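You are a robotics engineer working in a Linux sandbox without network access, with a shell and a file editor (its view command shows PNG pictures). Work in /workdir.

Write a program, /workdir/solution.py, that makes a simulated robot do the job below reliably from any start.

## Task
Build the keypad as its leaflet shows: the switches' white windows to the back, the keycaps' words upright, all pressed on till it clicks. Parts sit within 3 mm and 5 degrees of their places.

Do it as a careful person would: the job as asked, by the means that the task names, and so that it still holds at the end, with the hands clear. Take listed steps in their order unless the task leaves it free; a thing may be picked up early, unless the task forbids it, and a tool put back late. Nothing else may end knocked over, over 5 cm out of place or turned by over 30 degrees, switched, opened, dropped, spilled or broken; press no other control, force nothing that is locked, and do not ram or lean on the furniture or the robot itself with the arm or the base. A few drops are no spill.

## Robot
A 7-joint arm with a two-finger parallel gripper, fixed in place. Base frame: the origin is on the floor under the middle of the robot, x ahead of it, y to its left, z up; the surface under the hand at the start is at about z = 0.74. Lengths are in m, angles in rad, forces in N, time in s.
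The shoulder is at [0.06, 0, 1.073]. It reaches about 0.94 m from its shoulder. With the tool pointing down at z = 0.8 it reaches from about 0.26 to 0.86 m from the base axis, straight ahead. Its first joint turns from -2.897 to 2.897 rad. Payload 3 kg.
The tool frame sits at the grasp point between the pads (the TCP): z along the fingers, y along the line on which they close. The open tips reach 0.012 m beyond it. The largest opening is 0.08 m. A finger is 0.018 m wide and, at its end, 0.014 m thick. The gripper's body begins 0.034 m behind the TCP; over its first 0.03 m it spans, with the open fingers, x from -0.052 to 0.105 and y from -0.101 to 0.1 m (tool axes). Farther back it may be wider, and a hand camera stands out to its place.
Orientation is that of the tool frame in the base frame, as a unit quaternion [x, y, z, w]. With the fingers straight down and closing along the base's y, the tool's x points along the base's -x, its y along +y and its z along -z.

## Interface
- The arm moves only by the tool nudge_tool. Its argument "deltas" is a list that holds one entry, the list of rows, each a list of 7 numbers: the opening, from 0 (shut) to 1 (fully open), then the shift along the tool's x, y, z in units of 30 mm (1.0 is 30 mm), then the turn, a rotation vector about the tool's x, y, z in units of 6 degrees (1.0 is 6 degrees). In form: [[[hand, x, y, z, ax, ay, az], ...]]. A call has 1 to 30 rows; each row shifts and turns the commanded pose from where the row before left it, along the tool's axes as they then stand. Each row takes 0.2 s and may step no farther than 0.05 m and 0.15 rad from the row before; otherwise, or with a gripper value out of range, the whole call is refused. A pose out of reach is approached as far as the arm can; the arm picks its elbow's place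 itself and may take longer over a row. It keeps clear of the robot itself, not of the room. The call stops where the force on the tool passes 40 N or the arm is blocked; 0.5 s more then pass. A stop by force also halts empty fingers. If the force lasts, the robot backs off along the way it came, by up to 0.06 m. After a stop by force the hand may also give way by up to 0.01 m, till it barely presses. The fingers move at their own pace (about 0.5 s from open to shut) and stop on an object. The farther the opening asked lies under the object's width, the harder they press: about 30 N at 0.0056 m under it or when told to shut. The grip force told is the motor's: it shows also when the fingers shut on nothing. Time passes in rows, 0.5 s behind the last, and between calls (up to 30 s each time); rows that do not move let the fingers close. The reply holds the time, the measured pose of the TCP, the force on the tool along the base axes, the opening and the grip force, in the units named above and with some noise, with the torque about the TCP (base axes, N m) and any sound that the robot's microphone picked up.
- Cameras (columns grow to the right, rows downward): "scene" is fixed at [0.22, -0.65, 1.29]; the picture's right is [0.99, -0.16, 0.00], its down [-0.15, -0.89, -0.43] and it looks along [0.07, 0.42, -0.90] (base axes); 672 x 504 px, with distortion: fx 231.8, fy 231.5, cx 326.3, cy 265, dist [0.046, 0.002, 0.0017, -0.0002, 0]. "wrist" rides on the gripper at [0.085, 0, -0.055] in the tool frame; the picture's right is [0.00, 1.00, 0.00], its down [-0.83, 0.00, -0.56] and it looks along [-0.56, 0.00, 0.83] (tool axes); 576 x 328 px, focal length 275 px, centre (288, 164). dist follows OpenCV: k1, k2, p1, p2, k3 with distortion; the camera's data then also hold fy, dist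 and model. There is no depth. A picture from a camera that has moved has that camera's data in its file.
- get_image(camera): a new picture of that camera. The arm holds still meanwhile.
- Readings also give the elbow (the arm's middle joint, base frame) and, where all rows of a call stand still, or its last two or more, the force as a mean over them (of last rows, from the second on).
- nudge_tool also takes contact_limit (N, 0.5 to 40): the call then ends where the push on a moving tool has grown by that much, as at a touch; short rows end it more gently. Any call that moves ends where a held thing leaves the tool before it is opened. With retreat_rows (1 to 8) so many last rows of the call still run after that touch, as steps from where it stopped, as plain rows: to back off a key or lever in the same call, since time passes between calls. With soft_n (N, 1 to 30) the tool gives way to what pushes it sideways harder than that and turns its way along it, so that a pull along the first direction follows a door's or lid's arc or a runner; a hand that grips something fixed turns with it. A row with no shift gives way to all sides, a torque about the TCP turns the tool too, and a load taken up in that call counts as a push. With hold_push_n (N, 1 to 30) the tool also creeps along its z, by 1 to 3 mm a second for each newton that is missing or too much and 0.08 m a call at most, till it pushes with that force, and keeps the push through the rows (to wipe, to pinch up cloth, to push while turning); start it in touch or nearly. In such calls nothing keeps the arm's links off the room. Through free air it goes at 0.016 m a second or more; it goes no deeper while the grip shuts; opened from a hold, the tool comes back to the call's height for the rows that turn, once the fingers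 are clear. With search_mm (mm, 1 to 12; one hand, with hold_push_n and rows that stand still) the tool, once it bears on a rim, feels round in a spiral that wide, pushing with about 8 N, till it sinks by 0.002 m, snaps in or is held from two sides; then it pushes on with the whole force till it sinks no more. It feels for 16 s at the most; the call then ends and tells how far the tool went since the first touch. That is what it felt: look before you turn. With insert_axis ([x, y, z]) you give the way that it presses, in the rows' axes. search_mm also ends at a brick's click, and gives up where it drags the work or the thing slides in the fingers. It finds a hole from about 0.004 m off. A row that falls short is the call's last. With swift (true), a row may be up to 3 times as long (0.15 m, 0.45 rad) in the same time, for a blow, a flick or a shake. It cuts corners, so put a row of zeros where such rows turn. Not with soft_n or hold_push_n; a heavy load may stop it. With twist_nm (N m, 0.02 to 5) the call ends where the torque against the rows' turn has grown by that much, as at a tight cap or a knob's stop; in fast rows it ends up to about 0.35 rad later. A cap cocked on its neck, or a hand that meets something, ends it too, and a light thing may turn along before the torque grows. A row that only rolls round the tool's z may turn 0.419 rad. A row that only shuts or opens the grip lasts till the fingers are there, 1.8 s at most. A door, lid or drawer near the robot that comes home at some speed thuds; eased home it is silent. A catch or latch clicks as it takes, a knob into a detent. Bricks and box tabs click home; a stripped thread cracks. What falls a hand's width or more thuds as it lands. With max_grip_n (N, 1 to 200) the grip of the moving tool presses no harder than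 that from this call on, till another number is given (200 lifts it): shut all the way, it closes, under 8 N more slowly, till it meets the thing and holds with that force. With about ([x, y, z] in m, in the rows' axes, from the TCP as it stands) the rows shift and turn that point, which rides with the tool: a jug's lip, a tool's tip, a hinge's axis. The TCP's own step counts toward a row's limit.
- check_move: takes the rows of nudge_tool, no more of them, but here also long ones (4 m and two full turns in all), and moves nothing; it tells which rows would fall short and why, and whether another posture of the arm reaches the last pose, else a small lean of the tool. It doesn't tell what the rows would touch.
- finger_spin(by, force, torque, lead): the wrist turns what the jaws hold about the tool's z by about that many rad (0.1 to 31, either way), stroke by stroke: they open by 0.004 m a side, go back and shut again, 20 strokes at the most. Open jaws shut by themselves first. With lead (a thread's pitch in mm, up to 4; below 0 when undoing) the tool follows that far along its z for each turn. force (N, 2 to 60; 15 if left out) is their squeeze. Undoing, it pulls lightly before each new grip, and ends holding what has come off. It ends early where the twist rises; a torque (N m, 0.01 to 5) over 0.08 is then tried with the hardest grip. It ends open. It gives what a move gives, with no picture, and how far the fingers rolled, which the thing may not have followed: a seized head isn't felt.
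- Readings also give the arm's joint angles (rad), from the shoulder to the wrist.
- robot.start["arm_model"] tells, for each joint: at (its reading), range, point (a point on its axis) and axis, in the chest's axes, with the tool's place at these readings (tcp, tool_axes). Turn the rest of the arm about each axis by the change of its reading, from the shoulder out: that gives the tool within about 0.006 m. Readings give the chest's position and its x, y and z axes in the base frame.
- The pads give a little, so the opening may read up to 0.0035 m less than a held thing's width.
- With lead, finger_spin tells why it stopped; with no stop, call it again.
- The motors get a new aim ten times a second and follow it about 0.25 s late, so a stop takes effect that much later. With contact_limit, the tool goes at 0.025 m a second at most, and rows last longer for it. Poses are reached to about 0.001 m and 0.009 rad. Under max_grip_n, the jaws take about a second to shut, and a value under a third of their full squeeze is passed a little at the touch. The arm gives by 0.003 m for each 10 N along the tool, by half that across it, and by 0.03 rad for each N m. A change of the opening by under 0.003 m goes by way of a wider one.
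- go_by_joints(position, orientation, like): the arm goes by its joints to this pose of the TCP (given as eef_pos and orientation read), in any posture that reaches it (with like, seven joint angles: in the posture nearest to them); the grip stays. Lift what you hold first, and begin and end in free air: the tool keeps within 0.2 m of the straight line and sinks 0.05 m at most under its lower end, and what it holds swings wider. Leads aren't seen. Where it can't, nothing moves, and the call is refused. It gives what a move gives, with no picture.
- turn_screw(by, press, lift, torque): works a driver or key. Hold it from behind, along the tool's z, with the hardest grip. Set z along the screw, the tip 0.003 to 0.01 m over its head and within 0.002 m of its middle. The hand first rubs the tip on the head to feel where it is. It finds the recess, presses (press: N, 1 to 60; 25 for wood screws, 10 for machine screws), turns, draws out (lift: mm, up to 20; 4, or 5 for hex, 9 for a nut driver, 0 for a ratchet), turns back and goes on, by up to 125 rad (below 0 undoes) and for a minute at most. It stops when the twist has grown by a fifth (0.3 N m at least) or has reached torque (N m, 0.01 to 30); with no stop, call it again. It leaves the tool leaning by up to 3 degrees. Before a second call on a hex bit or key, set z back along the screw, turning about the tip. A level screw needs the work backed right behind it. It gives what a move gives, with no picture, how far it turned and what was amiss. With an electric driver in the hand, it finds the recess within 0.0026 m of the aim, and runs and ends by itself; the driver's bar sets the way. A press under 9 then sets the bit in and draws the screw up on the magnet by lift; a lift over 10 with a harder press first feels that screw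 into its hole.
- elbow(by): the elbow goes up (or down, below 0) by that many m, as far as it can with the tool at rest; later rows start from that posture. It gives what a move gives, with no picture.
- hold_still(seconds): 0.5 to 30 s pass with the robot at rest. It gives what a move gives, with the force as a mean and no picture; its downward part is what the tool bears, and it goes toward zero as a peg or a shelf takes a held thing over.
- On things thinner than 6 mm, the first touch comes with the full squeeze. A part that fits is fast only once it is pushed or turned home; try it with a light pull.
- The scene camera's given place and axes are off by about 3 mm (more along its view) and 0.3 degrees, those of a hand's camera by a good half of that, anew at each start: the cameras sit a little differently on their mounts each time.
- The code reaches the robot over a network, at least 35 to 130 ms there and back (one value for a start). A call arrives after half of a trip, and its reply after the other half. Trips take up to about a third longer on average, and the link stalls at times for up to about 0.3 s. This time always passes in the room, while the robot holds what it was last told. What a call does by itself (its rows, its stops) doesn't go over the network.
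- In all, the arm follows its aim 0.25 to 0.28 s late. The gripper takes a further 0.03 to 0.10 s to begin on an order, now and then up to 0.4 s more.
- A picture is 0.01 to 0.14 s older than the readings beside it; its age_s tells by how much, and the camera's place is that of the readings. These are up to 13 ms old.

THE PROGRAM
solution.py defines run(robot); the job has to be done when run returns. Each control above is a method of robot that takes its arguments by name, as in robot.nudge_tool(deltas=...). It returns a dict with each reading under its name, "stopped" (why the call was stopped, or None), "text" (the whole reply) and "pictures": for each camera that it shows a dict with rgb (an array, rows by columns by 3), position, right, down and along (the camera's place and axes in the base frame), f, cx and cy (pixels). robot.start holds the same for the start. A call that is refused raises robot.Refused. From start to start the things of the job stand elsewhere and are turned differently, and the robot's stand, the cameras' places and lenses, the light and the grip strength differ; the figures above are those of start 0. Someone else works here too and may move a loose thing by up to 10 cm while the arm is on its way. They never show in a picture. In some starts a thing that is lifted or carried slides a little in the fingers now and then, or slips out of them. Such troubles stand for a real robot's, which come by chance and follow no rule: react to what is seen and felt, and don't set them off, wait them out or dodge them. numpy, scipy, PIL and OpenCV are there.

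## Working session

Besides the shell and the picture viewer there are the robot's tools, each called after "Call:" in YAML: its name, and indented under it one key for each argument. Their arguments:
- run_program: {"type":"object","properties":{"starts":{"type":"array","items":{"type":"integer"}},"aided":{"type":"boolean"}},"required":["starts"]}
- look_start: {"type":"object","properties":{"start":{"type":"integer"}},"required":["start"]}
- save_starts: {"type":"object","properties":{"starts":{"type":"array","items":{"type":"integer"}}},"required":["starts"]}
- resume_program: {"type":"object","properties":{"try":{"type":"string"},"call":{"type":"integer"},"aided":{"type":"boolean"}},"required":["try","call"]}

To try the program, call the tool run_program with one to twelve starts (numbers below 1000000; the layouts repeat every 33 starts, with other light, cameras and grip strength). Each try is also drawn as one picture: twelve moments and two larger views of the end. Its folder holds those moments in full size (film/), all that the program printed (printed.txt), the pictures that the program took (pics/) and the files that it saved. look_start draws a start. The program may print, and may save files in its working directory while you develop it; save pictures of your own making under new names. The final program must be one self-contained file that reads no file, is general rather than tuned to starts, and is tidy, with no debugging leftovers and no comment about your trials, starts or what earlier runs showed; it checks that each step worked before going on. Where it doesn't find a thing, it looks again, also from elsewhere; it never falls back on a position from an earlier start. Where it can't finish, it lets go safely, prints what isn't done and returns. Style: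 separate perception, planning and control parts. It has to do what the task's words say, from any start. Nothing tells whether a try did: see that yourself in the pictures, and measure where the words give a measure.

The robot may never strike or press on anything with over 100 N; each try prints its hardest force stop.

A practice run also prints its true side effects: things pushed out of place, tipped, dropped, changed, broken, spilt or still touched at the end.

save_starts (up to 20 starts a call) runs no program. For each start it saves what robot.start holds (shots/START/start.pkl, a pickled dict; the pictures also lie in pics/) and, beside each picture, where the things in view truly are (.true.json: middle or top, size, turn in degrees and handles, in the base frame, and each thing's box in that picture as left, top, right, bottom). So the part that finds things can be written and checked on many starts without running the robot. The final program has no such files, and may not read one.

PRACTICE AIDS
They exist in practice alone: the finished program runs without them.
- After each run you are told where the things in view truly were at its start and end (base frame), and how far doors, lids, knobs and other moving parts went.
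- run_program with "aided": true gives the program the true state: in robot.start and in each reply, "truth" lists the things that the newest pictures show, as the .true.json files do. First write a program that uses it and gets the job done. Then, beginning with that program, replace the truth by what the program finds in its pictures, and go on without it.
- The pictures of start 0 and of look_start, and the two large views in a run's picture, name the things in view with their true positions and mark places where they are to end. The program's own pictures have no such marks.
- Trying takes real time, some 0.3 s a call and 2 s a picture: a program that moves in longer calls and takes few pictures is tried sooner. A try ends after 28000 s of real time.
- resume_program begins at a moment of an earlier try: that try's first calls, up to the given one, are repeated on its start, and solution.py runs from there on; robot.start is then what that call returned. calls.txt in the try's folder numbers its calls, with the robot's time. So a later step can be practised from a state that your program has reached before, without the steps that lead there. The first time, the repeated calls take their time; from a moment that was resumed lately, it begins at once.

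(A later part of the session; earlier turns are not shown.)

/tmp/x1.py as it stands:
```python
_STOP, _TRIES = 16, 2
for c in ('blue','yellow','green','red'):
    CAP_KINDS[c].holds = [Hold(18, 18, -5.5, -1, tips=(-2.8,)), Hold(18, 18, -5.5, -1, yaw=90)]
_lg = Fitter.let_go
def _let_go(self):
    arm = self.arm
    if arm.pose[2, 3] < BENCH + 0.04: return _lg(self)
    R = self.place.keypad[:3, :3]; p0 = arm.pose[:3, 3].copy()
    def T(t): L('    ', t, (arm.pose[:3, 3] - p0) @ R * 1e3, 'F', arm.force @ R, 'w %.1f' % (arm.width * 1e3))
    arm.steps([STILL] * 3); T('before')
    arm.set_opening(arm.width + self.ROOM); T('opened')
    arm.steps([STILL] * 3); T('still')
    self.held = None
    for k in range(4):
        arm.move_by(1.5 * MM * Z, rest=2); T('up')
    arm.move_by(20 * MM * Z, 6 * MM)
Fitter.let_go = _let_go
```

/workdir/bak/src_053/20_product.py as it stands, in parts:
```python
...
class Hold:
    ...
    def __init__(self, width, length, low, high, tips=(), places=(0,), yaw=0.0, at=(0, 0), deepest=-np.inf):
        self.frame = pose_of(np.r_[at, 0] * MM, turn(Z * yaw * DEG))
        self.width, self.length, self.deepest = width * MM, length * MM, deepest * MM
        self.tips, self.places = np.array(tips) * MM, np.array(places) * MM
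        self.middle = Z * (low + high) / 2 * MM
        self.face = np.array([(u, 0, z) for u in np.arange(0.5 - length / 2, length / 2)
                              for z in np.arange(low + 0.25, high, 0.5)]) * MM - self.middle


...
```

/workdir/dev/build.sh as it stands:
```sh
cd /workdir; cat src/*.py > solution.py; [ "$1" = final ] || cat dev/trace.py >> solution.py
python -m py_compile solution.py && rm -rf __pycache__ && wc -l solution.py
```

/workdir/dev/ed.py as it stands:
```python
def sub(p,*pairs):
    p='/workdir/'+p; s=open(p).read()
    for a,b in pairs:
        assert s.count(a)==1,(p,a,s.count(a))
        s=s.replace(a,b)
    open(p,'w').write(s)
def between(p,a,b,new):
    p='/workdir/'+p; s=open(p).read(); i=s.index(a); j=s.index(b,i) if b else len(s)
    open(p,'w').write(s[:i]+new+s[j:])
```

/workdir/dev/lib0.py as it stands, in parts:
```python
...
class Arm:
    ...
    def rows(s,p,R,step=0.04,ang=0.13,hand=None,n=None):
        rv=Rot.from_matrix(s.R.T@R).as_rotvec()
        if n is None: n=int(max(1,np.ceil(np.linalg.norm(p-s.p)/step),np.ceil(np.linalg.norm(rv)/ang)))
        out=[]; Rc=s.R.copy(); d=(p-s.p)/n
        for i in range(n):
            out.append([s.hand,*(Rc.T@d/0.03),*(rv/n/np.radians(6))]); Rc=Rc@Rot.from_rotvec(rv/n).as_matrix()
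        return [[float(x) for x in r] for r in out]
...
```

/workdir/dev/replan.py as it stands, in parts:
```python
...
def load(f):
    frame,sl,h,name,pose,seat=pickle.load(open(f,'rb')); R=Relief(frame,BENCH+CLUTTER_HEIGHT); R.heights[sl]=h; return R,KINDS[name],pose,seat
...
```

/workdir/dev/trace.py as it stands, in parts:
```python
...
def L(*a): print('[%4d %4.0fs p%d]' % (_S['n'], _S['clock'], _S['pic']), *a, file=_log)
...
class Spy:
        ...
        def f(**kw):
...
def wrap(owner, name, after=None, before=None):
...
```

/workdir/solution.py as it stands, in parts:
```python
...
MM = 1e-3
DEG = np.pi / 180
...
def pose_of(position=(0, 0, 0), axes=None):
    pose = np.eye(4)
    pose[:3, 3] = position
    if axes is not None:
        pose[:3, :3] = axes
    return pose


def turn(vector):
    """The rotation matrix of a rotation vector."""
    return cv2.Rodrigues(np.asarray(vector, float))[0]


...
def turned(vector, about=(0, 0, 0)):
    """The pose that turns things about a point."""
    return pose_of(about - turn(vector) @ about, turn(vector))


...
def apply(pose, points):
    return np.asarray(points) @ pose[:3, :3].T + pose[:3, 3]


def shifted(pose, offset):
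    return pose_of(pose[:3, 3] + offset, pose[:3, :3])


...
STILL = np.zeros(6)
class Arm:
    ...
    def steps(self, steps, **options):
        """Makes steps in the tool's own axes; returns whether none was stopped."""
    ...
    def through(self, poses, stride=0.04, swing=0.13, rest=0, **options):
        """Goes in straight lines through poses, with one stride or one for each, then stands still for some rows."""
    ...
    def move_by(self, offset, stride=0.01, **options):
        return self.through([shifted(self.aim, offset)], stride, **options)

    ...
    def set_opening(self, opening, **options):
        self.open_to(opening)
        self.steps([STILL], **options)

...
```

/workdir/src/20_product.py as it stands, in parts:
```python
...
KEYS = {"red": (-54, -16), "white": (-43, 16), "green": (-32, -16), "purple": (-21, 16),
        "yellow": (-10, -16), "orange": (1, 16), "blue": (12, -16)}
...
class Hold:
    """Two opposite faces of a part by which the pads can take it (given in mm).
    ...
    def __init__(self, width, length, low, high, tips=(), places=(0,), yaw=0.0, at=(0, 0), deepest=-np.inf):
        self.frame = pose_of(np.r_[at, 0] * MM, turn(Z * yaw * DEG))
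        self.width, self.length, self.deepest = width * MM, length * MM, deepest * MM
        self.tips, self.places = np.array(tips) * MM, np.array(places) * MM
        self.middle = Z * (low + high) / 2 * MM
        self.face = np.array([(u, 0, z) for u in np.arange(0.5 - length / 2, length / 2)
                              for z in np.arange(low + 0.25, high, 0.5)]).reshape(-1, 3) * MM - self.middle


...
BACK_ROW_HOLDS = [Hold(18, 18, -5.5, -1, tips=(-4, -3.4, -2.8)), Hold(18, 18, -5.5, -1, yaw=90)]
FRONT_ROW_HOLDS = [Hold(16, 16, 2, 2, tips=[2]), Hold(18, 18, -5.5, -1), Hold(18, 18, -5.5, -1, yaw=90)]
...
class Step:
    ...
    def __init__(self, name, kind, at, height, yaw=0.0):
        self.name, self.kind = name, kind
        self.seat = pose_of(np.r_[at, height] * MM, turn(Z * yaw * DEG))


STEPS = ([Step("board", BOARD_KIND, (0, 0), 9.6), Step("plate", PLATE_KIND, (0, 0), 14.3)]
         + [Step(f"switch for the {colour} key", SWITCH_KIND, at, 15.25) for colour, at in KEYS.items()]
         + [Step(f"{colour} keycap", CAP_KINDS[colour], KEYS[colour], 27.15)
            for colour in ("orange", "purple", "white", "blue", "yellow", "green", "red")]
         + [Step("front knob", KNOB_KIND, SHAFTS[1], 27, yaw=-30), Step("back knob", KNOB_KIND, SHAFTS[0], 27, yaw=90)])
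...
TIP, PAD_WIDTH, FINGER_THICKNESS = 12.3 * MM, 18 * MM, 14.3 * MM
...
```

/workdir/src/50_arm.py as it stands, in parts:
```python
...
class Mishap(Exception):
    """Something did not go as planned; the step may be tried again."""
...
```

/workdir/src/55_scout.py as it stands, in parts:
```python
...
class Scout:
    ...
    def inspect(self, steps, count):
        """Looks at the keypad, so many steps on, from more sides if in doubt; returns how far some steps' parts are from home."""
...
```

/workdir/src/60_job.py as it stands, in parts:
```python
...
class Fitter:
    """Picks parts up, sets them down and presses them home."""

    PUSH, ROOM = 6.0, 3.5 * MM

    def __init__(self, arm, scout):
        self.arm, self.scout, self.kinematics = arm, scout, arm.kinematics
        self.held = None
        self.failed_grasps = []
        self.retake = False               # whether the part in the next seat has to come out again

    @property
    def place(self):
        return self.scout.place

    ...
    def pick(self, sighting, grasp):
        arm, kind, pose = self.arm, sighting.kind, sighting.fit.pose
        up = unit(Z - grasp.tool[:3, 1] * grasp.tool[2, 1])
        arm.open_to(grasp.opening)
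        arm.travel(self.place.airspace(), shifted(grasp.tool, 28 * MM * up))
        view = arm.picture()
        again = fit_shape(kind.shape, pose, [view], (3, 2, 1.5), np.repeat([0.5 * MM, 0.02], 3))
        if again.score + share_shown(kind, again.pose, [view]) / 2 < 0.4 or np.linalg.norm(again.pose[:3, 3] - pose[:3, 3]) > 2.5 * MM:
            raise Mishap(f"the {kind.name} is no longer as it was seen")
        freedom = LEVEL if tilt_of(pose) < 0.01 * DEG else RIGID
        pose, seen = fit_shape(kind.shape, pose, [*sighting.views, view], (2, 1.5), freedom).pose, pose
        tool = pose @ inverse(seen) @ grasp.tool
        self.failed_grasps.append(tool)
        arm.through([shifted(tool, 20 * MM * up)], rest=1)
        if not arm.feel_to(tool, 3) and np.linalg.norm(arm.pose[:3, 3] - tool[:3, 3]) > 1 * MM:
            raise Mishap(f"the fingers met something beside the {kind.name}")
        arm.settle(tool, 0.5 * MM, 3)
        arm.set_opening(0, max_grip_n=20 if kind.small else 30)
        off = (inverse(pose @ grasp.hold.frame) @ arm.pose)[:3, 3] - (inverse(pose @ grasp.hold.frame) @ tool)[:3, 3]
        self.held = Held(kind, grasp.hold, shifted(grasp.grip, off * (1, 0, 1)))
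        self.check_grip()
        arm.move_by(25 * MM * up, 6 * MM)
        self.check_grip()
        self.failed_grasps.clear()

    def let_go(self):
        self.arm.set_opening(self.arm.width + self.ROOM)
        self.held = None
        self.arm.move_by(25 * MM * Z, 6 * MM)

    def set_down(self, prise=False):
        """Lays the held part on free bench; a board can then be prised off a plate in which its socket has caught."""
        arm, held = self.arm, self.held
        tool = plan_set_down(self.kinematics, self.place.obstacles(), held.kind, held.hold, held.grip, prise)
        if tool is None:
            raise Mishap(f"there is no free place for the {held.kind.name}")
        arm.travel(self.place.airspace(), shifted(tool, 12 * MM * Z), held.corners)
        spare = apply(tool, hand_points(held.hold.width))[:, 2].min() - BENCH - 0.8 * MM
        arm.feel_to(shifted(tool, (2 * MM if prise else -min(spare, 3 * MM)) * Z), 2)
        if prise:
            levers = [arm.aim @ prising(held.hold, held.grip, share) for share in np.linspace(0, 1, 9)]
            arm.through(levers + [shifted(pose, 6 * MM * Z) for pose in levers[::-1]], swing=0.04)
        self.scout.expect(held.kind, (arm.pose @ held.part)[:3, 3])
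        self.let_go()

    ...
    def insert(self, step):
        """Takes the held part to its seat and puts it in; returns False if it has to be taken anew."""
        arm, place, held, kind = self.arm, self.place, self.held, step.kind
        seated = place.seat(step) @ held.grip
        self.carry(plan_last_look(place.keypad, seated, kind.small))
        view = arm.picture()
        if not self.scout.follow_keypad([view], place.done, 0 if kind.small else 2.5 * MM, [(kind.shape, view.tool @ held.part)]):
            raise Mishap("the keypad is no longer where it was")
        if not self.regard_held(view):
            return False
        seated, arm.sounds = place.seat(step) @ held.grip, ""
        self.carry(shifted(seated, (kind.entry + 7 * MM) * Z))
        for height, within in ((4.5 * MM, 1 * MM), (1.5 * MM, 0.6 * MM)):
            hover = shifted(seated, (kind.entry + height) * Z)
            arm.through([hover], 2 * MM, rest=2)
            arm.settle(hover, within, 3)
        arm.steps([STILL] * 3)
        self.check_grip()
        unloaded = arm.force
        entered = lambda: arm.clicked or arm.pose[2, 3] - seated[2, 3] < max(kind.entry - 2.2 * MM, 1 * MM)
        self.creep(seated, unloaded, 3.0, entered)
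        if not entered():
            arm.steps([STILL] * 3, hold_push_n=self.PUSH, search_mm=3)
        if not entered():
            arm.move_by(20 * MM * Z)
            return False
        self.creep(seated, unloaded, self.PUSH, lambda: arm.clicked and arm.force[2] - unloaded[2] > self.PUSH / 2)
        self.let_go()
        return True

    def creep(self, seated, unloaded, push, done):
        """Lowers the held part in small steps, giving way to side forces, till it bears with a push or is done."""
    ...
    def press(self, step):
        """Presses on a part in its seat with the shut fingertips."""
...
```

Call:
resume_program:
  try: "057_start77"
  call: 697

```text
start 77: the program ran to its end; ended at 1302 s after 15 calls; force stops 0; side effects: none; picture: runs/061_start77/film.png
truly, at the start (base frame, m): keypad board middle [0.68, 0.048, 0.751], turned -159.0 degrees; switch plate middle [0.759, -0.254, 0.754], turned -90.0 degrees; key switch middle [0.788, -0.111, 0.749], turned -9.0 degrees; red keycap middle [0.562, -0.46, 0.751], turned -74.0 degrees; key switch middle [0.466, -0.244, 0.749], turned 131.0 degrees; green keycap middle [0.397, -0.349, 0.745], turned 15.0 degrees; key switch middle [0.385, -0.215, 0.749], turned 93.0 degrees; yellow keycap middle [0.35, -0.312, 0.745], turned 169.0 degrees; key switch middle [0.655, -0.142, 0.749], turned -2.0 degrees; blue keycap middle [0.751, -0.5, 0.745], turned -63.0 degrees; key switch middle [0.784, -0.047, 0.749], turned -164.0 degrees; white keycap middle [0.657, -0.48, 0.751], turned -69.0 degrees; key switch middle [0.599, -0.148, 0.749], turned -172.0 degrees; purple keycap middle [0.713, -0.478, 0.745], turned 9.0 degrees; key switch middle [0.474, -0.184,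 0.749], turned 38.0 degrees; orange keycap middle [0.683, -0.521, 0.751], turned 104.0 degrees
truly, at the end (base frame, m): keypad board middle [0.56, -0.254, 0.769], turned -90.0 degrees; switch plate middle [0.56, -0.254, 0.764], turned -90.0 degrees; key switch middle [0.544, -0.2, 0.768], turned -91.0 degrees; red keycap middle [0.562, -0.46, 0.751], turned -74.0 degrees; key switch middle [0.543, -0.266, 0.768], turned -89.0 degrees; green keycap middle [0.397, -0.349, 0.745], turned 15.0 degrees; yellow keycap middle [0.544, -0.244, 0.779], turned -90.0 degrees; key switch middle [0.544, -0.222, 0.768], turned -91.0 degrees; blue keycap middle [0.543, -0.266, 0.779], turned -90.0 degrees; key switch middle [0.576, -0.211, 0.768], turned -90.0 degrees; key switch middle [0.576, -0.233, 0.768], turned -90.0 degrees; purple keycap middle [0.576, -0.233, 0.779], turned -90.0 degrees; key switch middle [0.576, -0.255, 0.768], turned -90.0 degrees; orange keycap middle [0.576, -0.255, 0.779], turned -90.0 degrees; knurled knob middle [0.491, -0.318, 0.748], turned -48.0 degrees; knurled knob middle [0.719, -0.364, 0.748], turned 91.0 degrees
before    1282.3 [0.1 0.  0. ] F [ 0.07 -0.29  3.07] w 17.4 g 18.0 
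weak      1283.5 [0. 0. 0.] F [ 0.1  -0.71  3.15] w 17.8 g 3.6 
roll 2    1284.8 [ 0.  -0.3 -0.2] F [ 0.09 -0.68  2.57] w 17.8 g 3.7 
      tip [-0.06  0.05 -0.45] tilt 1.7
roll 4    1286.2 [-0.2 -0.7 -0.5] F [0.71 0.6  0.14] w 17.8 g 3.4 
      tip [-0.2   0.1  -1.05] tilt 3.6
roll 6    1287.6 [-0.2 -1.1 -0.6] F [ 0.32  0.21 -2.04] w 17.9 g 4.1 
      tip [-0.16  0.18 -1.44] tilt 5.8
roll 8    1289.0 [-0.4 -1.3 -0.2] F [ 0.38 -0.33 -2.73] w 18.1 g 3.2 
      tip [-0.42  0.39 -1.27] tilt 7.5
roll 10   1290.3 [ 0.01 -1.9   0.5 ] F [-0.16  0.94  0.12] w 17.8 g 3.2 
      tip [-0.03  0.33 -0.85] tilt 9.8
roll 12   1291.7 [ 0.01 -2.7   1.5 ] F [ 0.29 -0.67 -0.17] w 17.6 g 1.6 
      tip [ 0.08 -0.02 -0.07] tilt 11.7
roll 14   1293.1 [ 0.11 -3.2   1.7 ] F [ 0.27 -0.45  0.79] w 17.6 g 1.8 
      tip [ 0.12  0.02 -0.1 ] tilt 13.9
open      1294.4 [ 0.01 -3.2   1.7 ] F [-0.1   0.01  0.03] w 20.0 g 0.1 
up        1296.3 [ 0.01 -3.1   2.7 ] F [ 0.05 -0.08  0.3 ] w 21.0 g 0.1 
up        1297.6 [ 1.01 -3.    4.1 ] F [ 0.1  -0.16 -0.15] w 21.0 g 0.1 
up        1299.0 [ 0.91 -2.9   5.5 ] F [-0.05  0.23  0.08] w 21.0 g 0.0 
up        1300.4 [ 0.71 -2.8   6.8 ] F [0.09 0.11 0.33] w 21.0 g 0.1 
up        1302.0 [ 0.11 -3.1  16.8 ] F [ 0.07  0.06 -0.02] w 21.0 g 0.0
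```

```bash
cd /workdir; cat dev/ed.py; python - <<'EOF'
import sys; sys.path.insert(0,'dev')
from ed import *
between('src/20_product.py', "# Once the back row is on,", "CAP_KINDS = {", '')
EOF
grep -n "CAP_KINDS = " -B3 -A5 src/20_product.py
```

```text
def sub(p,*pairs):
    p='/workdir/'+p; s=open(p).read()
    for a,b in pairs:
        assert s.count(a)==1,(p,a,s.count(a))
        s=s.replace(a,b)
    open(p,'w').write(s)
def between(p,a,b,new):
    p='/workdir/'+p; s=open(p).read(); i=s.index(a); j=s.index(b,i) if b else len(s)
    open(p,'w').write(s[:i]+new+s[j:])
105-KNOB_KIND = Kind("knob", KNOB, {"end": ("white", 1), "knurl": ("white", 1)},
106-                 [Hold(20.2, 3, -8, 7, tips=(3, 4), yaw=yaw) for yaw in range(0, 180, 30)],
107-                 radius=11 * MM, folds=24, entry=9.3 * MM, rests=TOPPLING)
108:CAP_KINDS = {colour: Kind(colour + " keycap", CAP, {"side": (colour, 1), "top": (colour, 1)},
109-                          BACK_ROW_HOLDS if KEYS[colour][1] > 0 else FRONT_ROW_HOLDS,
110-                          radius=10 * MM, folds=4, entry=2.5 * MM, rests=TOPPLING, word=word,
111-                          double=KNOB_KIND if colour == "white" else None)
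112-             for colour, word in WORDS.items()}
113-
```

```bash
cd /workdir; python - <<'EOF'
import sys; sys.path.insert(0,'dev')
from ed import *
sub('src/20_product.py',
 ("                          BACK_ROW_HOLDS if KEYS[colour][1] > 0 else FRONT_ROW_HOLDS,\n",
  "                          [Hold(18, 18, -5.5, -1, tips=(-3.6, -3)), Hold(18, 18, -5.5, -1, yaw=90)],\n"),
 ("        self.seat = pose_of(np.r_[at, height] * MM, turn(Z * yaw * DEG))\n",
  "        self.seat = pose_of(np.r_[at, height] * MM, turn(Z * yaw * DEG))\n"
  "        self.hemmed = bool(kind.word) and at[1] < 0       # the back row of keycaps leaves a finger no room to open\n"),
 ("np.arange(low + 0.25, high, 0.5)]).reshape(-1, 3) * MM", "np.arange(low + 0.25, high, 0.5)]) * MM"))
sub('src/60_job.py',
 ("""        self.arm.set_opening(self.arm.width + self.ROOM)
        self.held = None
        self.arm.move_by(25 * MM * Z, 6 * MM)
""", """        self.arm.set_opening(self.arm.width + self.ROOM, max_grip_n=self.GRIP)
        self.held = None
        self.arm.move_by(25 * MM * Z, 6 * MM)

    def lean_forward(self):
        \"\"\"Slackens the grip and rolls the hand to the front, which lifts the back finger out from between the rows.\"\"\"
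        arm, (along, back, _) = self.arm, self.place.keypad[:3, :3].T
        arm.steps([STILL] * 3, max_grip_n=1)
        pivot = apply(arm.aim, TIP * Z) - 5 * MM * back
        arm.through([turned(along * angle * DEG, pivot) @ arm.aim for angle in range(2, 17, 2)], rest=2)
"""),
 ("PUSH, ROOM = 6.0, 3.5 * MM", "GRIP, PUSH, ROOM = 20.0, 6.0, 3.5 * MM"),
 ("max_grip_n=20 if kind.small else 30", "max_grip_n=self.GRIP if kind.small else 1.5 * self.GRIP"),
 ("""self.PUSH / 2)
        self.let_go()
""", """self.PUSH / 2)
        if step.hemmed:
            self.lean_forward()
        self.let_go()
"""))
EOF
cat >> dev/trace.py <<'EOF'
def _lean0(s): _S['lean'] = s.arm.pose
wrap(Fitter, 'lean_forward', lambda r, s: L('  leant: tip', (apply(s.arm.pose, TIP * Z) - apply(_S['lean'], TIP * Z)) @ s.place.keypad[:3, :3] * 1e3, 'F', s.arm.force @ s.place.keypad[:3, :3], 'w %.1f' % (s.arm.width * 1e3)), _lean0)
EOF
printf '_STOP, _TRIES = 16, 2\n' > /tmp/x1.py; python dev/resume.py 053_start77 12 /tmp/x1.py; python -m py_compile solution.py
```

```text
(no output)
```

Call:
resume_program:
  try: "056_start77"
  call: 599

```text
start 77: the program ran to its end; ended at 1417 s after 170 calls; force stops 0; side effects: none; picture: runs/062_start77/film.png
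truly, at the start (base frame, m): keypad board middle [0.68, 0.048, 0.751], turned -159.0 degrees; switch plate middle [0.759, -0.254, 0.754], turned -90.0 degrees; key switch middle [0.788, -0.111, 0.749], turned -9.0 degrees; red keycap middle [0.562, -0.46, 0.751], turned -74.0 degrees; key switch middle [0.466, -0.244, 0.749], turned 131.0 degrees; green keycap middle [0.397, -0.349, 0.745], turned 15.0 degrees; key switch middle [0.385, -0.215, 0.749], turned 93.0 degrees; yellow keycap middle [0.35, -0.312, 0.745], turned 169.0 degrees; key switch middle [0.655, -0.142, 0.749], turned -2.0 degrees; blue keycap middle [0.751, -0.5, 0.745], turned -63.0 degrees; key switch middle [0.784, -0.047, 0.749], turned -164.0 degrees; white keycap middle [0.657, -0.48, 0.751], turned -69.0 degrees; key switch middle [0.599, -0.148, 0.749], turned -172.0 degrees; purple keycap middle [0.713, -0.478, 0.745], turned 9.0 degrees; key switch middle [0.474, -0.184, 0.749], turned 38.0 degrees; orange keycap middle [0.683, -0.521, 0.751], turned 104.0 degrees
truly, at the end (base frame, m): keypad board middle [0.564, -0.253, 0.769], turned -92.0 degrees; switch plate middle [0.564, -0.253, 0.764], turned -93.0 degrees; red keycap middle [0.55, -0.198, 0.779], turned -92.0 degrees; green keycap middle [0.549, -0.22, 0.779], turned -93.0 degrees; yellow keycap middle [0.548, -0.242, 0.779], turned -92.0 degrees; blue keycap middle [0.547, -0.264, 0.779], turned -92.0 degrees; white keycap middle [0.582, -0.211, 0.781], turned -93.0 degrees; purple keycap middle [0.581, -0.233, 0.779], turned -92.0 degrees; orange keycap middle [0.58, -0.255, 0.781], turned -93.0 degrees; knurled knob middle [0.491, -0.318, 0.748], turned -48.0 degrees; knurled knob middle [0.719, -0.364, 0.748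], turned 91.0 degrees; keypad base middle [0.564, -0.253, 0.756], turned -92.0 degrees; plate rest middle [0.715, -0.255, 0.747], turned -90.0 degrees; switch rack middle [0.635, -0.07, 0.746], turned -90.0 degrees; keycap board middle [0.602, -0.451, 0.743], turned -88.0 degrees; keypad leaflet middle [0.924, -0.255, 0.873], turned -90.0 degrees
The keypad is built.
```

```bash
cd /workdir; grep -E "STEP|creep|HEARD|picked|MISHAP|let go|leant|seated|SEARCH|PRESS" runs/062_start77/log.txt | cut -c1-320 | head -60
```

```text
[  16 1126s p8] STEP blue keycap real 18
[  28 1161s p11]   picked w 17.4 off [0.31 0.   0.38]
[  30 1167s p11]   let go [ 349.9 -433.6  756.4] yaw -90.3 tilt 155.8 F [-0.4  0.   0. ]
[  43 1195s p14]   picked w 17.2 off [ 0.29  0.   -0.29]
[  59 1216s p15]    HEARD snap [0.5442, -0.2667, 0.7877]
[  59 1216s p15]   creep 1.5,0.7,4.6(0,-1,1.6) 1.5,0.4,4.0(0,-1,1.6) 1.5,0.3,3.6(0,-1,1.7) 1.4,0.8,2.1(-0,-3,2.7) 1.1,0.6,1.7(-0,-1,1.8) 1.3,0.7,1.6(-2,-2,2.6) 0.5,0.3,0.1(-2,-2,3.0)
[  61 1218s p15]   creep 0.5,0.3,0.1(-3,-2,3.1) 0.6,0.4,0.0(-4,-2,5.5)
[  63 1222s p15]   leant: tip [-0.32  0.16 -0.94] F [ 0.1  -0.08  0.09] w 18.5
[  63 1222s p15]   let go [ 541.1 -266.5  786.2] yaw 90.2 tilt 164.2 F [-0.08 -0.1   0.09]
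[  69 1231s p17]   seated blue keycap 0.6 ov 0.80 kp [ 559.9 -253.8  752. ] yaw -90.2 tilt 0.0
[  69 1231s p17] STEP yellow keycap real 88
[  81 1257s p20]   picked w 17.4 off [0.23 0.   0.22]
[  91 1273s p21]    HEARD snap [0.5439, -0.2446, 0.7884]
[  91 1273s p21]   creep 0.4,-0.1,2.3(0,-0,-0.1) 0.1,-0.0,1.4(-0,-0,0.3) 0.2,-0.0,0.3(0,0,-0.3)
[  94 1276s p21]   creep 0.2,-0.0,0.3(-0,0,-0.6) 0.2,0.1,0.3(-0,-1,2.5) 0.2,0.1,0.3(-1,-2,4.8)
[  96 1280s p21]   leant: tip [-0.2   0.21 -0.52] F [ 2.41  0.47 -1.61] w 18.1
[  96 1280s p21]   let go [ 540.8 -244.3  787.4] yaw -90.0 tilt 164.0 F [ 0.47 -2.41 -1.61]
[ 102 1289s p23]   seated yellow keycap 0.8 ov 0.92 kp [ 561.7 -253.2  752. ] yaw -91.3 tilt 0.0
[ 102 1289s p23] STEP green keycap real 129
[ 115 1319s p26]   picked w 17.6 off [-0.13  0.    0.33]
[ 126 1337s p27]    HEARD snap [0.5464, -0.2215, 0.7887]
[ 126 1337s p27]   creep 0.4,-0.1,3.2(0,-1,1.2) 0.3,-0.2,3.0(-0,-1,2.3) 0.4,-0.2,1.2(0,-1,1.8) 0.4,-0.2,1.2(0,0,0.4) 0.6,-0.2,0.5(0,-1,2.0)
[ 128 1340s p27]   creep 0.6,-0.2,0.2(0,-1,2.8) 0.7,-0.2,0.2(-0,-1,5.5)
[ 130 1344s p27]   leant: tip [-0.06  0.31 -0.02] F [ 0.55 -1.07  0.05] w 18.3
[ 130 1344s p27]   let go [ 543.3 -221.4  787.9] yaw 88.3 tilt 164.0 F [-1.08 -0.52  0.05]
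[ 136 1353s p29]   seated green keycap 0.3 ov 0.85 kp [ 563.7 -252.8  752. ] yaw -92.6 tilt 0.0
[ 136 1353s p29] STEP red keycap real 174
[ 149 1380s p32]   picked w 17.9 off [-0.22  0.   -0.15]
[ 160 1396s p33]   creep -0.1,0.6,3.5(-0,-2,2.1) -0.1,0.4,3.4(0,-2,2.3) -0.1,0.3,3.0(-0,-2,4.6) -0.1,0.3,3.0(0,-2,4.3) 0.2,0.2,2.7(-0,-1,4.8)
[ 161 1399s p33]    HEARD snap [0.5504, -0.1978, 0.7876]
[ 161 1399s p33]    SEARCH [0.5504, -0.1978, 0.7876] [-0.3, 0.0, 1.5] the tool went since the first touch: [0.0, -0.0001, -0.0027] | heard: snap | stopped in row 3: it sank and bears again, or is held from two sides; the commanded pose is now the measured one
[ 163 1403s p33]   leant: tip [ 0.4  -0.24  2.36] F [-0.47 -0.32  0.31] w 18.2
[ 163 1403s p33]   let go [ 546.7 -198.   789.5] yaw 87.3 tilt 164.3 F [-0.3   0.48  0.31]
[ 169 1412s p35]   seated red keycap 0.0 ov 0.94 kp [ 563.5 -252.7  752. ] yaw -92.6 tilt 0.0
```

```bash
cd /workdir; python - <<'EOF'
import pickle, numpy as np
from scipy.spatial.transform import Rotation
np.set_printoptions(suppress=True, precision=2, linewidth=200)
st=pickle.load(open('runs/062_start77/state.pkl','rb'))
for k,kw,r in st['calls']:
    if 1265<r['clock']<1286 or 1335<r['clock']<1349:
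        R=Rotation.from_quat(r['orientation']).as_matrix(); tip=np.array(r['eef_pos'])+R[:,2]*0.0123
        print(r['clock'], len(kw['deltas'][0]), 'hand %.1f'%(kw['deltas'][0][0][0]*80), {a:b for a,b in kw.items() if a!='deltas'}, tip*1e3, 'F',r['force'], r['ft_torque'], 'w',r['width'], r['grip_force'], r.get('heard',''))
EOF
```

```text
1265.8 4 hand 0.0 {} [ 543.98 -244.08  783.4 ] F [0.6, 0.4, 0.3] [0.0, -0.01, 0.03] w 0.0174 17.7 
1267.2 4 hand 0.0 {} [ 543.58 -243.48  779.6 ] F [0.4, 0.5, 0.2] [0.01, -0.03, 0.03] w 0.0174 17.8 
1268.1 2 hand 0.0 {} [ 543.78 -244.38  779.6 ] F [0.3, 0.4, 1.0] [0.01, 0.0, 0.02] w 0.0174 18.1 
1269.3 3 hand 0.0 {} [ 543.78 -244.38  779.6 ] F [-0.3, 1.0, -0.1] [-0.04, 0.03, 0.01] w 0.0174 17.9 
1270.5 3 hand 0.0 {} [ 543.78 -244.78  778.1 ] F [-0.4, -0.2, 0.7] [-0.02, -0.02, 0.02] w 0.0174 17.6 
1271.6 3 hand 0.0 {} [ 543.88 -244.48  777.2 ] F [-0.2, 0.2, -0.1] [0.0, 0.0, 0.01] w 0.0174 17.6 
1272.8 3 hand 0.0 {} [ 543.88 -244.58  776.1 ] F [0.7, -0.6, -0.9] [0.03, 0.02, -0.02] w 0.0174 18.6 snap
1274.0 3 hand 0.0 {} [ 543.88 -244.58  776.1 ] F [0.9, -0.4, -0.9] [0.01, 0.0, 0.01] w 0.0174 18.1 
1275.2 3 hand 0.0 {} [ 543.98 -244.58  776.1 ] F [-0.9, 0.1, 3.4] [-0.01, 0.01, 0.01] w 0.0174 18.0 
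1276.3 3 hand 0.0 {} [ 543.98 -244.58  776.1 ] F [-0.6, 1.1, 5.6] [0.02, 0.04, 0.01] w 0.0174 17.2 
1277.5 3 hand 0.0 {'max_grip_n': 1} [ 543.92 -244.58  776.  ] F [-1.6, 1.8, 5.1] [0.01, -0.03, -0.04] w 0.018 4.1 
1280.1 10 hand 0.0 {} [ 544.19 -244.38  775.58] F [0.3, -2.4, -2.4] [0.02, -0.01, 0.0] w 0.0181 3.7 
1281.4 1 hand 21.6 {'max_grip_n': 20.0} [ 544.29 -243.68  776.08] F [2.1, 2.1, 0.0] [-0.01, -0.05, 0.0] w 0.0221 1.3 
1282.9 5 hand 21.6 {} [ 544.09 -245.18  800.48] F [0.4, 1.8, -0.3] [0.01, -0.04, -0.04] w 0.022 0.0 
1336.2 3 hand 0.0 {} [ 546.48 -221.28  777.1 ] F [-0.6, -0.1, 0.9] [-0.03, -0.03, -0.01] w 0.0176 18.6 
1337.4 3 hand 0.0 {} [ 546.42 -221.48  776.4 ] F [-0.3, -0.9, 1.4] [-0.01, -0.1, 0.0] w 0.0176 18.6 snap
1338.5 3 hand 0.0 {} [ 546.38 -221.48  776.1 ] F [-0.6, 0.2, 3.9] [0.02, -0.03, 0.03] w 0.0175 18.7 
1339.7 3 hand 0.0 {} [ 546.38 -221.58  776.1 ] F [-1.3, 0.9, 5.4] [0.01, 0.01, -0.03] w 0.0175 18.6 
1340.9 3 hand 0.0 {'max_grip_n': 1} [ 546.4  -221.47  776.1 ] F [-4.3, -0.2, 5.3] [-0.02, 0.01, 0.02] w 0.0178 4.1 
1343.5 10 hand 0.0 {} [ 546.69 -221.53  776.08] F [-0.9, -0.3, 0.5] [0.0, 0.01, 0.02] w 0.0183 3.1 
1344.8 1 hand 21.8 {'max_grip_n': 20.0} [ 547.48 -221.12  776.17] F [3.3, 0.2, 0.8] [0.01, -0.05, -0.01] w 0.0218 1.1 
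1346.3 5 hand 21.8 {} [ 547.98 -221.02  800.67] F [-0.3, 0.5, 0.3] [-0.04, -0.02, -0.01] w 0.0213 0.0 
```

```bash
cd /workdir; python - <<'EOF'
import sys; sys.path.insert(0,'dev')
from ed import *
between('src/60_job.py', "    def let_go(self):", "    def set_down(", '''    def let_go(self):
        self.arm.set_opening(self.arm.width + self.ROOM)
        self.held = None
        self.arm.move_by(25 * MM * Z, 6 * MM)

    def lean_off(self):
        """Lets go gently, after rolling the hand to the front with a slack grip to lift the back finger from between the rows."""
        arm, (along, back, _) = self.arm, self.place.keypad[:3, :3].T
        arm.steps([STILL] * 3, max_grip_n=1)
        pivot = apply(arm.aim, TIP * Z) - 7 * MM * back
        arm.through([turned(along * angle * DEG, pivot) @ arm.aim for angle in range(2, 19, 2)], rest=2)
        self.let_go()
        arm.steps([STILL], max_grip_n=self.GRIP)

''')
sub('src/60_job.py', ("""            self.lean_forward()
        self.let_go()
""", """            self.lean_off()
        else:
            self.let_go()
"""))
s=open('dev/trace.py').read()
s=s[:s.index('def _lean0')]+'''def _lean0(s): _S['lean'] = s.arm.pose; _S['rows'] = []; R = s.place.keypad[:3, :3]; _S['verbose'] = lambda r: _S['rows'].append('%.1f,%.1f,%.1f(%.0f,%.0f,%.1f)w%.1f' % (*((apply(pose_of(r['eef_pos'], Rotation.from_quat(r['orientation']).as_matrix()), TIP * Z) - apply(_S['lean'], TIP * Z)) @ R * 1e3), *(np.array(r.get('mean force', r['force'])) @ R), r['width'] * 1e3))
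def _lean1(r, s): _S['verbose'] = None; L('  leant', ' '.join(_S['rows']))
wrap(Fitter, 'lean_off', _lean1, _lean0)
'''
open('dev/trace.py','w').write(s)
EOF
python dev/resume.py 053_start77 12 /tmp/x1.py; python -m py_compile solution.py
```

```text
(no output)
```

Call:
resume_program:
  try: "056_start77"
  call: 599

```text
start 77: the program ran to its end; ended at 1423 s after 174 calls; force stops 0; side effects: none; picture: runs/063_start77/film.png
truly, at the start (base frame, m): keypad board middle [0.68, 0.048, 0.751], turned -159.0 degrees; switch plate middle [0.759, -0.254, 0.754], turned -90.0 degrees; key switch middle [0.788, -0.111, 0.749], turned -9.0 degrees; red keycap middle [0.562, -0.46, 0.751], turned -74.0 degrees; key switch middle [0.466, -0.244, 0.749], turned 131.0 degrees; green keycap middle [0.397, -0.349, 0.745], turned 15.0 degrees; key switch middle [0.385, -0.215, 0.749], turned 93.0 degrees; yellow keycap middle [0.35, -0.312, 0.745], turned 169.0 degrees; key switch middle [0.655, -0.142, 0.749], turned -2.0 degrees; blue keycap middle [0.751, -0.5, 0.745], turned -63.0 degrees; key switch middle [0.784, -0.047, 0.749], turned -164.0 degrees; white keycap middle [0.657, -0.48, 0.751], turned -69.0 degrees; key switch middle [0.599, -0.148, 0.749], turned -172.0 degrees; purple keycap middle [0.713, -0.478, 0.745], turned 9.0 degrees; key switch middle [0.474, -0.184, 0.749], turned 38.0 degrees; orange keycap middle [0.683, -0.521, 0.751], turned 104.0 degrees
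truly, at the end (base frame, m): keypad board middle [0.562, -0.253, 0.769], turned -91.0 degrees; switch plate middle [0.562, -0.254, 0.764], turned -91.0 degrees; red keycap middle [0.547, -0.199, 0.779], turned -92.0 degrees; green keycap middle [0.547, -0.221, 0.779], turned -92.0 degrees; yellow keycap middle [0.546, -0.243, 0.779], turned -91.0 degrees; blue keycap middle [0.546, -0.265, 0.779], turned -91.0 degrees; white keycap middle [0.579, -0.211, 0.779], turned -92.0 degrees; purple keycap middle [0.578, -0.233, 0.779], turned -91.0 degrees; orange keycap middle [0.578, -0.255, 0.779], turned -91.0 degrees; knurled knob middle [0.491, -0.318, 0.748], turned -48.0 degrees; knurled knob middle [0.719, -0.364, 0.748], turned 91.0 degrees; keypad base middle [0.562, -0.254, 0.756], turned -91.0 degrees; plate rest middle [0.715, -0.255, 0.747], turned -90.0 degrees; switch rack middle [0.635, -0.07, 0.746], turned -90.0 degrees; keycap board middle [0.602, -0.451, 0.743], turned -88.0 degrees; keypad leaflet middle [0.924, -0.255, 0.873], turned -90.0 degrees
The keypad is built.
```

```bash
cd /workdir; grep -E "STEP|creep|HEARD|MISHAP|leant|seated|SEARCH|PRESS" runs/063_start77/log.txt | cut -c1-320 | head -60
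```

```text
[  16 1126s p8] STEP blue keycap real 18
[  59 1217s p15]    HEARD snap [0.5438, -0.2663, 0.7883]
[  59 1217s p15]   creep -0.1,0.4,2.7(0,0,-0.1) -0.1,0.4,1.7(1,-0,0.6) 0.7,0.5,1.2(-1,0,0.6) 0.5,0.3,0.2(-0,-0,0.0)
[  62 1221s p15]   creep 0.5,0.3,0.2(-0,-0,-0.3) 0.5,0.3,0.1(-0,-1,2.4) 0.5,0.3,0.1(-1,-1,5.3)
[  67 1229s p15]   leant 0.1,0.0,-0.1(-1,-2,4.8)w17.9 -0.5,0.5,-0.4(1,1,0.2)w18.5 -0.3,-0.0,-0.2(0,-1,1.0)w19.8 -0.7,-0.7,24.7(1,-0,-1.3)w21.9 -0.7,-0.7,24.6(-0,-0,-0.2)w21.9
[  71 1235s p17]   seated blue keycap 0.5 ov 0.80 kp [ 559.8 -253.9  752. ] yaw -90.2 tilt 0.0
[  71 1235s p17] STEP yellow keycap real 85
[  95 1281s p21]    HEARD snap [0.544, -0.2443, 0.7889]
[  95 1281s p21]   creep 0.4,0.2,3.9(-1,-1,1.6) 0.3,0.1,3.5(-1,-1,2.1) 0.2,-0.2,3.2(-0,-1,2.0) 0.2,-0.5,2.8(-0,-1,2.3) 0.3,-0.5,2.1(-0,-1,3.3) 0.5,0.1,0.7(1,2,-1.2)
[  97 1284s p21]   creep 0.6,0.1,0.7(0,0,0.1) 0.6,0.1,0.7(-0,-2,4.7)
[ 102 1291s p21]   leant 0.0,-0.1,0.0(-1,-2,4.8)w17.9 -0.2,-0.3,0.6(1,-1,0.3)w18.1 -0.3,-0.2,0.6(0,0,-0.0)w20.9 -0.1,-0.6,25.2(-0,-0,0.3)w21.6 -0.1,-0.5,25.2(0,0,-0.1)w21.6
[ 106 1298s p23]   seated yellow keycap 0.9 ov 0.91 kp [ 559.8 -253.9  752. ] yaw -90.2 tilt 0.0
[ 106 1298s p23] STEP green keycap real 132
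[ 128 1344s p27]    HEARD snap [0.5439, -0.2223, 0.7882]
[ 128 1344s p27]   creep -0.2,-0.3,3.7(-0,-0,-0.0) -0.1,-0.2,2.8(0,-0,0.1) 0.9,-0.2,1.4(-0,-0,0.2) 0.9,-0.2,1.0(-0,-0,1.5) 0.8,-0.1,-0.2(-0,-1,1.8)
[ 131 1348s p27]   creep 0.8,-0.1,-0.2(-1,0,0.5) 0.8,-0.1,-0.2(-1,-1,2.4) 0.8,-0.1,-0.2(-1,-1,5.1)
[ 136 1356s p27]   leant -0.1,-0.0,-0.0(-1,-2,5.2)w17.8 -0.3,0.3,-0.8(-0,0,-0.0)w18.3 -0.4,0.5,-0.6(-0,1,1.6)w23.3 -0.8,0.6,25.3(-0,0,-0.8)w22.0 -0.8,0.6,25.2(-0,0,-0.2)w22.0
[ 140 1362s p29]   seated green keycap 0.3 ov 0.88 kp [ 561.7 -253.2  752. ] yaw -91.5 tilt 0.0
[ 140 1362s p29] STEP red keycap real 179
[ 163 1404s p33]    HEARD snap [0.5473, -0.1984, 0.788]
[ 163 1404s p33]   creep -0.1,-0.1,3.8(0,-0,0.1) -0.4,-0.0,1.6(0,0,0.4) -0.4,-0.0,1.6(0,0,0.6) -0.4,0.3,0.4(-0,0,1.4)
[ 164 1405s p33]   creep -0.4,0.4,0.4(-0,0,3.0)
[ 169 1412s p33]   leant 0.0,0.0,0.0(-0,0,3.0)w17.7 -0.1,-0.5,1.7(-0,1,0.0)w18.3 -0.1,-0.5,1.7(0,0,0.0)w22.3 0.1,-0.8,25.7(1,-1,-0.2)w22.3 0.1,-0.7,26.1(-0,0,0.0)w22.3
[ 173 1419s p35]   seated red keycap 0.7 ov 0.93 kp [ 561.7 -253.2  752. ] yaw -91.5 tilt 0.0
```

```bash
cd /workdir; python - <<'EOF'
import sys; sys.path.insert(0,'dev')
from ed import *
sub('src/60_job.py', ("""        pivot = apply(arm.aim, TIP * Z) - 7 * MM * back
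        arm.through([turned(along * angle * DEG, pivot) @ arm.aim for angle in range(2, 19, 2)], rest=2)
""", """        bearing = shifted(arm.pose, -0.7 * MM * Z)
        pivot = apply(bearing, TIP * Z) - arm.width / 2 * back
        arm.through([turned(along * angle * DEG, pivot) @ bearing for angle in range(2, 21, 2)], rest=2)
"""))
EOF
python dev/resume.py 053_start77 12 /tmp/x1.py; python -m py_compile solution.py
```

```text
(no output)
```

Call:
resume_program:
  try: "056_start77"
  call: 599

```text
start 77: the program ran to its end; ended at 1422 s after 169 calls; force stops 0; side effects: none; picture: runs/064_start77/film.png
truly, at the start (base frame, m): keypad board middle [0.68, 0.048, 0.751], turned -159.0 degrees; switch plate middle [0.759, -0.254, 0.754], turned -90.0 degrees; key switch middle [0.788, -0.111, 0.749], turned -9.0 degrees; red keycap middle [0.562, -0.46, 0.751], turned -74.0 degrees; key switch middle [0.466, -0.244, 0.749], turned 131.0 degrees; green keycap middle [0.397, -0.349, 0.745], turned 15.0 degrees; key switch middle [0.385, -0.215, 0.749], turned 93.0 degrees; yellow keycap middle [0.35, -0.312, 0.745], turned 169.0 degrees; key switch middle [0.655, -0.142, 0.749], turned -2.0 degrees; blue keycap middle [0.751, -0.5, 0.745], turned -63.0 degrees; key switch middle [0.784, -0.047, 0.749], turned -164.0 degrees; white keycap middle [0.657, -0.48, 0.751], turned -69.0 degrees; key switch middle [0.599, -0.148, 0.749], turned -172.0 degrees; purple keycap middle [0.713, -0.478, 0.745], turned 9.0 degrees; key switch middle [0.474, -0.184, 0.749], turned 38.0 degrees; orange keycap middle [0.683, -0.521, 0.751], turned 104.0 degrees
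truly, at the end (base frame, m): keypad board middle [0.56, -0.254, 0.769], turned -90.0 degrees; switch plate middle [0.56, -0.254, 0.764], turned -90.0 degrees; red keycap middle [0.544, -0.2, 0.779], turned -91.0 degrees; green keycap middle [0.544, -0.222, 0.779], turned -90.0 degrees; yellow keycap middle [0.544, -0.244, 0.779], turned -90.0 degrees; blue keycap middle [0.544, -0.266, 0.779], turned -90.0 degrees; white keycap middle [0.576, -0.211, 0.779], turned -90.0 degrees; purple keycap middle [0.576, -0.233, 0.779], turned -90.0 degrees; orange keycap middle [0.576, -0.255, 0.779], turned -90.0 degrees; knurled knob middle [0.491, -0.318, 0.748], turned -48.0 degrees; knurled knob middle [0.719, -0.364, 0.748], turned 91.0 degrees; keypad base middle [0.56, -0.254, 0.756], turned -90.0 degrees; plate rest middle [0.715, -0.255, 0.747], turned -90.0 degrees; switch rack middle [0.635, -0.07, 0.746], turned -90.0 degrees; keycap board middle [0.602, -0.451, 0.743], turned -88.0 degrees; keypad leaflet middle [0.924, -0.255, 0.873], turned -90.0 degrees
The keypad is built.
```

```bash
cd /workdir; grep -E "HEARD|MISHAP|leant|seated|SEARCH|PRESS" runs/064_start77/log.txt | cut -c1-320 | head -60
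```

```text
[  56 1214s p15]    HEARD snap [0.5436, -0.2664, 0.7881]
[  63 1224s p15]   leant 0.0,0.1,0.0(-2,-2,3.0)w17.7 0.0,-0.1,1.9(-0,1,0.4)w18.4 0.0,-0.1,1.9(-0,-0,0.1)w22.2 0.0,-0.2,27.1(0,1,0.3)w22.2 0.0,-0.1,26.9(0,-0,0.1)w22.2
[  67 1230s p17]   seated blue keycap 0.2 ov 0.82 kp [ 559.6 -253.7  752. ] yaw -90.2 tilt 0.0
[  91 1277s p21]    HEARD snap [0.5436, -0.244, 0.7884]
[  98 1288s p21]   leant 0.0,-0.1,-0.0(-1,-1,5.4)w17.6 -0.3,-0.5,2.1(1,-0,0.6)w18.2 -0.3,-0.5,2.1(0,-0,0.0)w21.4 -0.5,0.0,27.4(-0,-1,-0.7)w21.4 -0.4,0.1,27.2(0,0,0.3)w21.4
[ 102 1294s p23]   seated yellow keycap 0.5 ov 0.92 kp [ 559.9 -253.8  752. ] yaw -90.2 tilt 0.0
[ 125 1341s p27]    HEARD snap [0.5436, -0.2221, 0.7884]
[ 132 1352s p27]   leant -0.1,-0.0,-0.0(0,-2,4.9)w17.9 -0.1,-0.5,2.5(0,-1,0.4)w18.3 0.1,0.2,2.3(0,-0,0.3)w20.1 0.3,-1.3,27.0(-0,-0,0.2)w21.9 0.4,-1.4,26.8(0,-0,0.0)w21.9
[ 136 1358s p29]   seated green keycap 0.6 ov 0.85 kp [ 559.4 -253.8  752. ] yaw -90.2 tilt 0.0
[ 158 1402s p33]    HEARD snap [0.5438, -0.1998, 0.7879]
[ 158 1402s p33]    SEARCH [0.5438, -0.1998, 0.7879] [0.2, -1.1, 0.4] the tool went since the first touch: [-0.0003, -0.0003, -0.0027] | heard: snap | stopped in row 3: it sank and bears again, or is held from two sides; the commanded pose is now the measured one
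[ 163 1409s p33]   leant -0.0,0.0,-0.0(0,0,0.6)w17.7 -0.0,-0.2,2.7(0,-3,1.2)w18.1 -0.1,0.9,2.7(0,-0,0.1)w22.2 0.1,-0.4,26.7(1,1,0.5)w22.2 -0.2,-0.5,27.7(-0,-0,0.0)w22.2
[ 168 1418s p35]   seated red keycap 0.0 ov 0.93 kp [ 559.3 -253.5  752. ] yaw -90.1 tilt 0.0
```

```bash
cd /workdir; python - <<'EOF'
import sys; sys.path.insert(0,'dev')
from ed import *
between('src/60_job.py', "        amiss = [(step, rise) for", "    def empty_hand", '''        rises = list(zip(topmost, self.scout.inspect(topmost, len(STEPS))))
        for step, rise in rises:
            if 1.6 * MM < rise < 6 * MM:
                self.press(step)
        amiss = [step.name for step, rise in rises if rise > 3 * MM]
        if amiss:
            raise Mishap("not seen in place: " + ", ".join(amiss))

''')
EOF
sh dev/build.sh; cp -r src bak/src_065
```

```text
2072 solution.py
```

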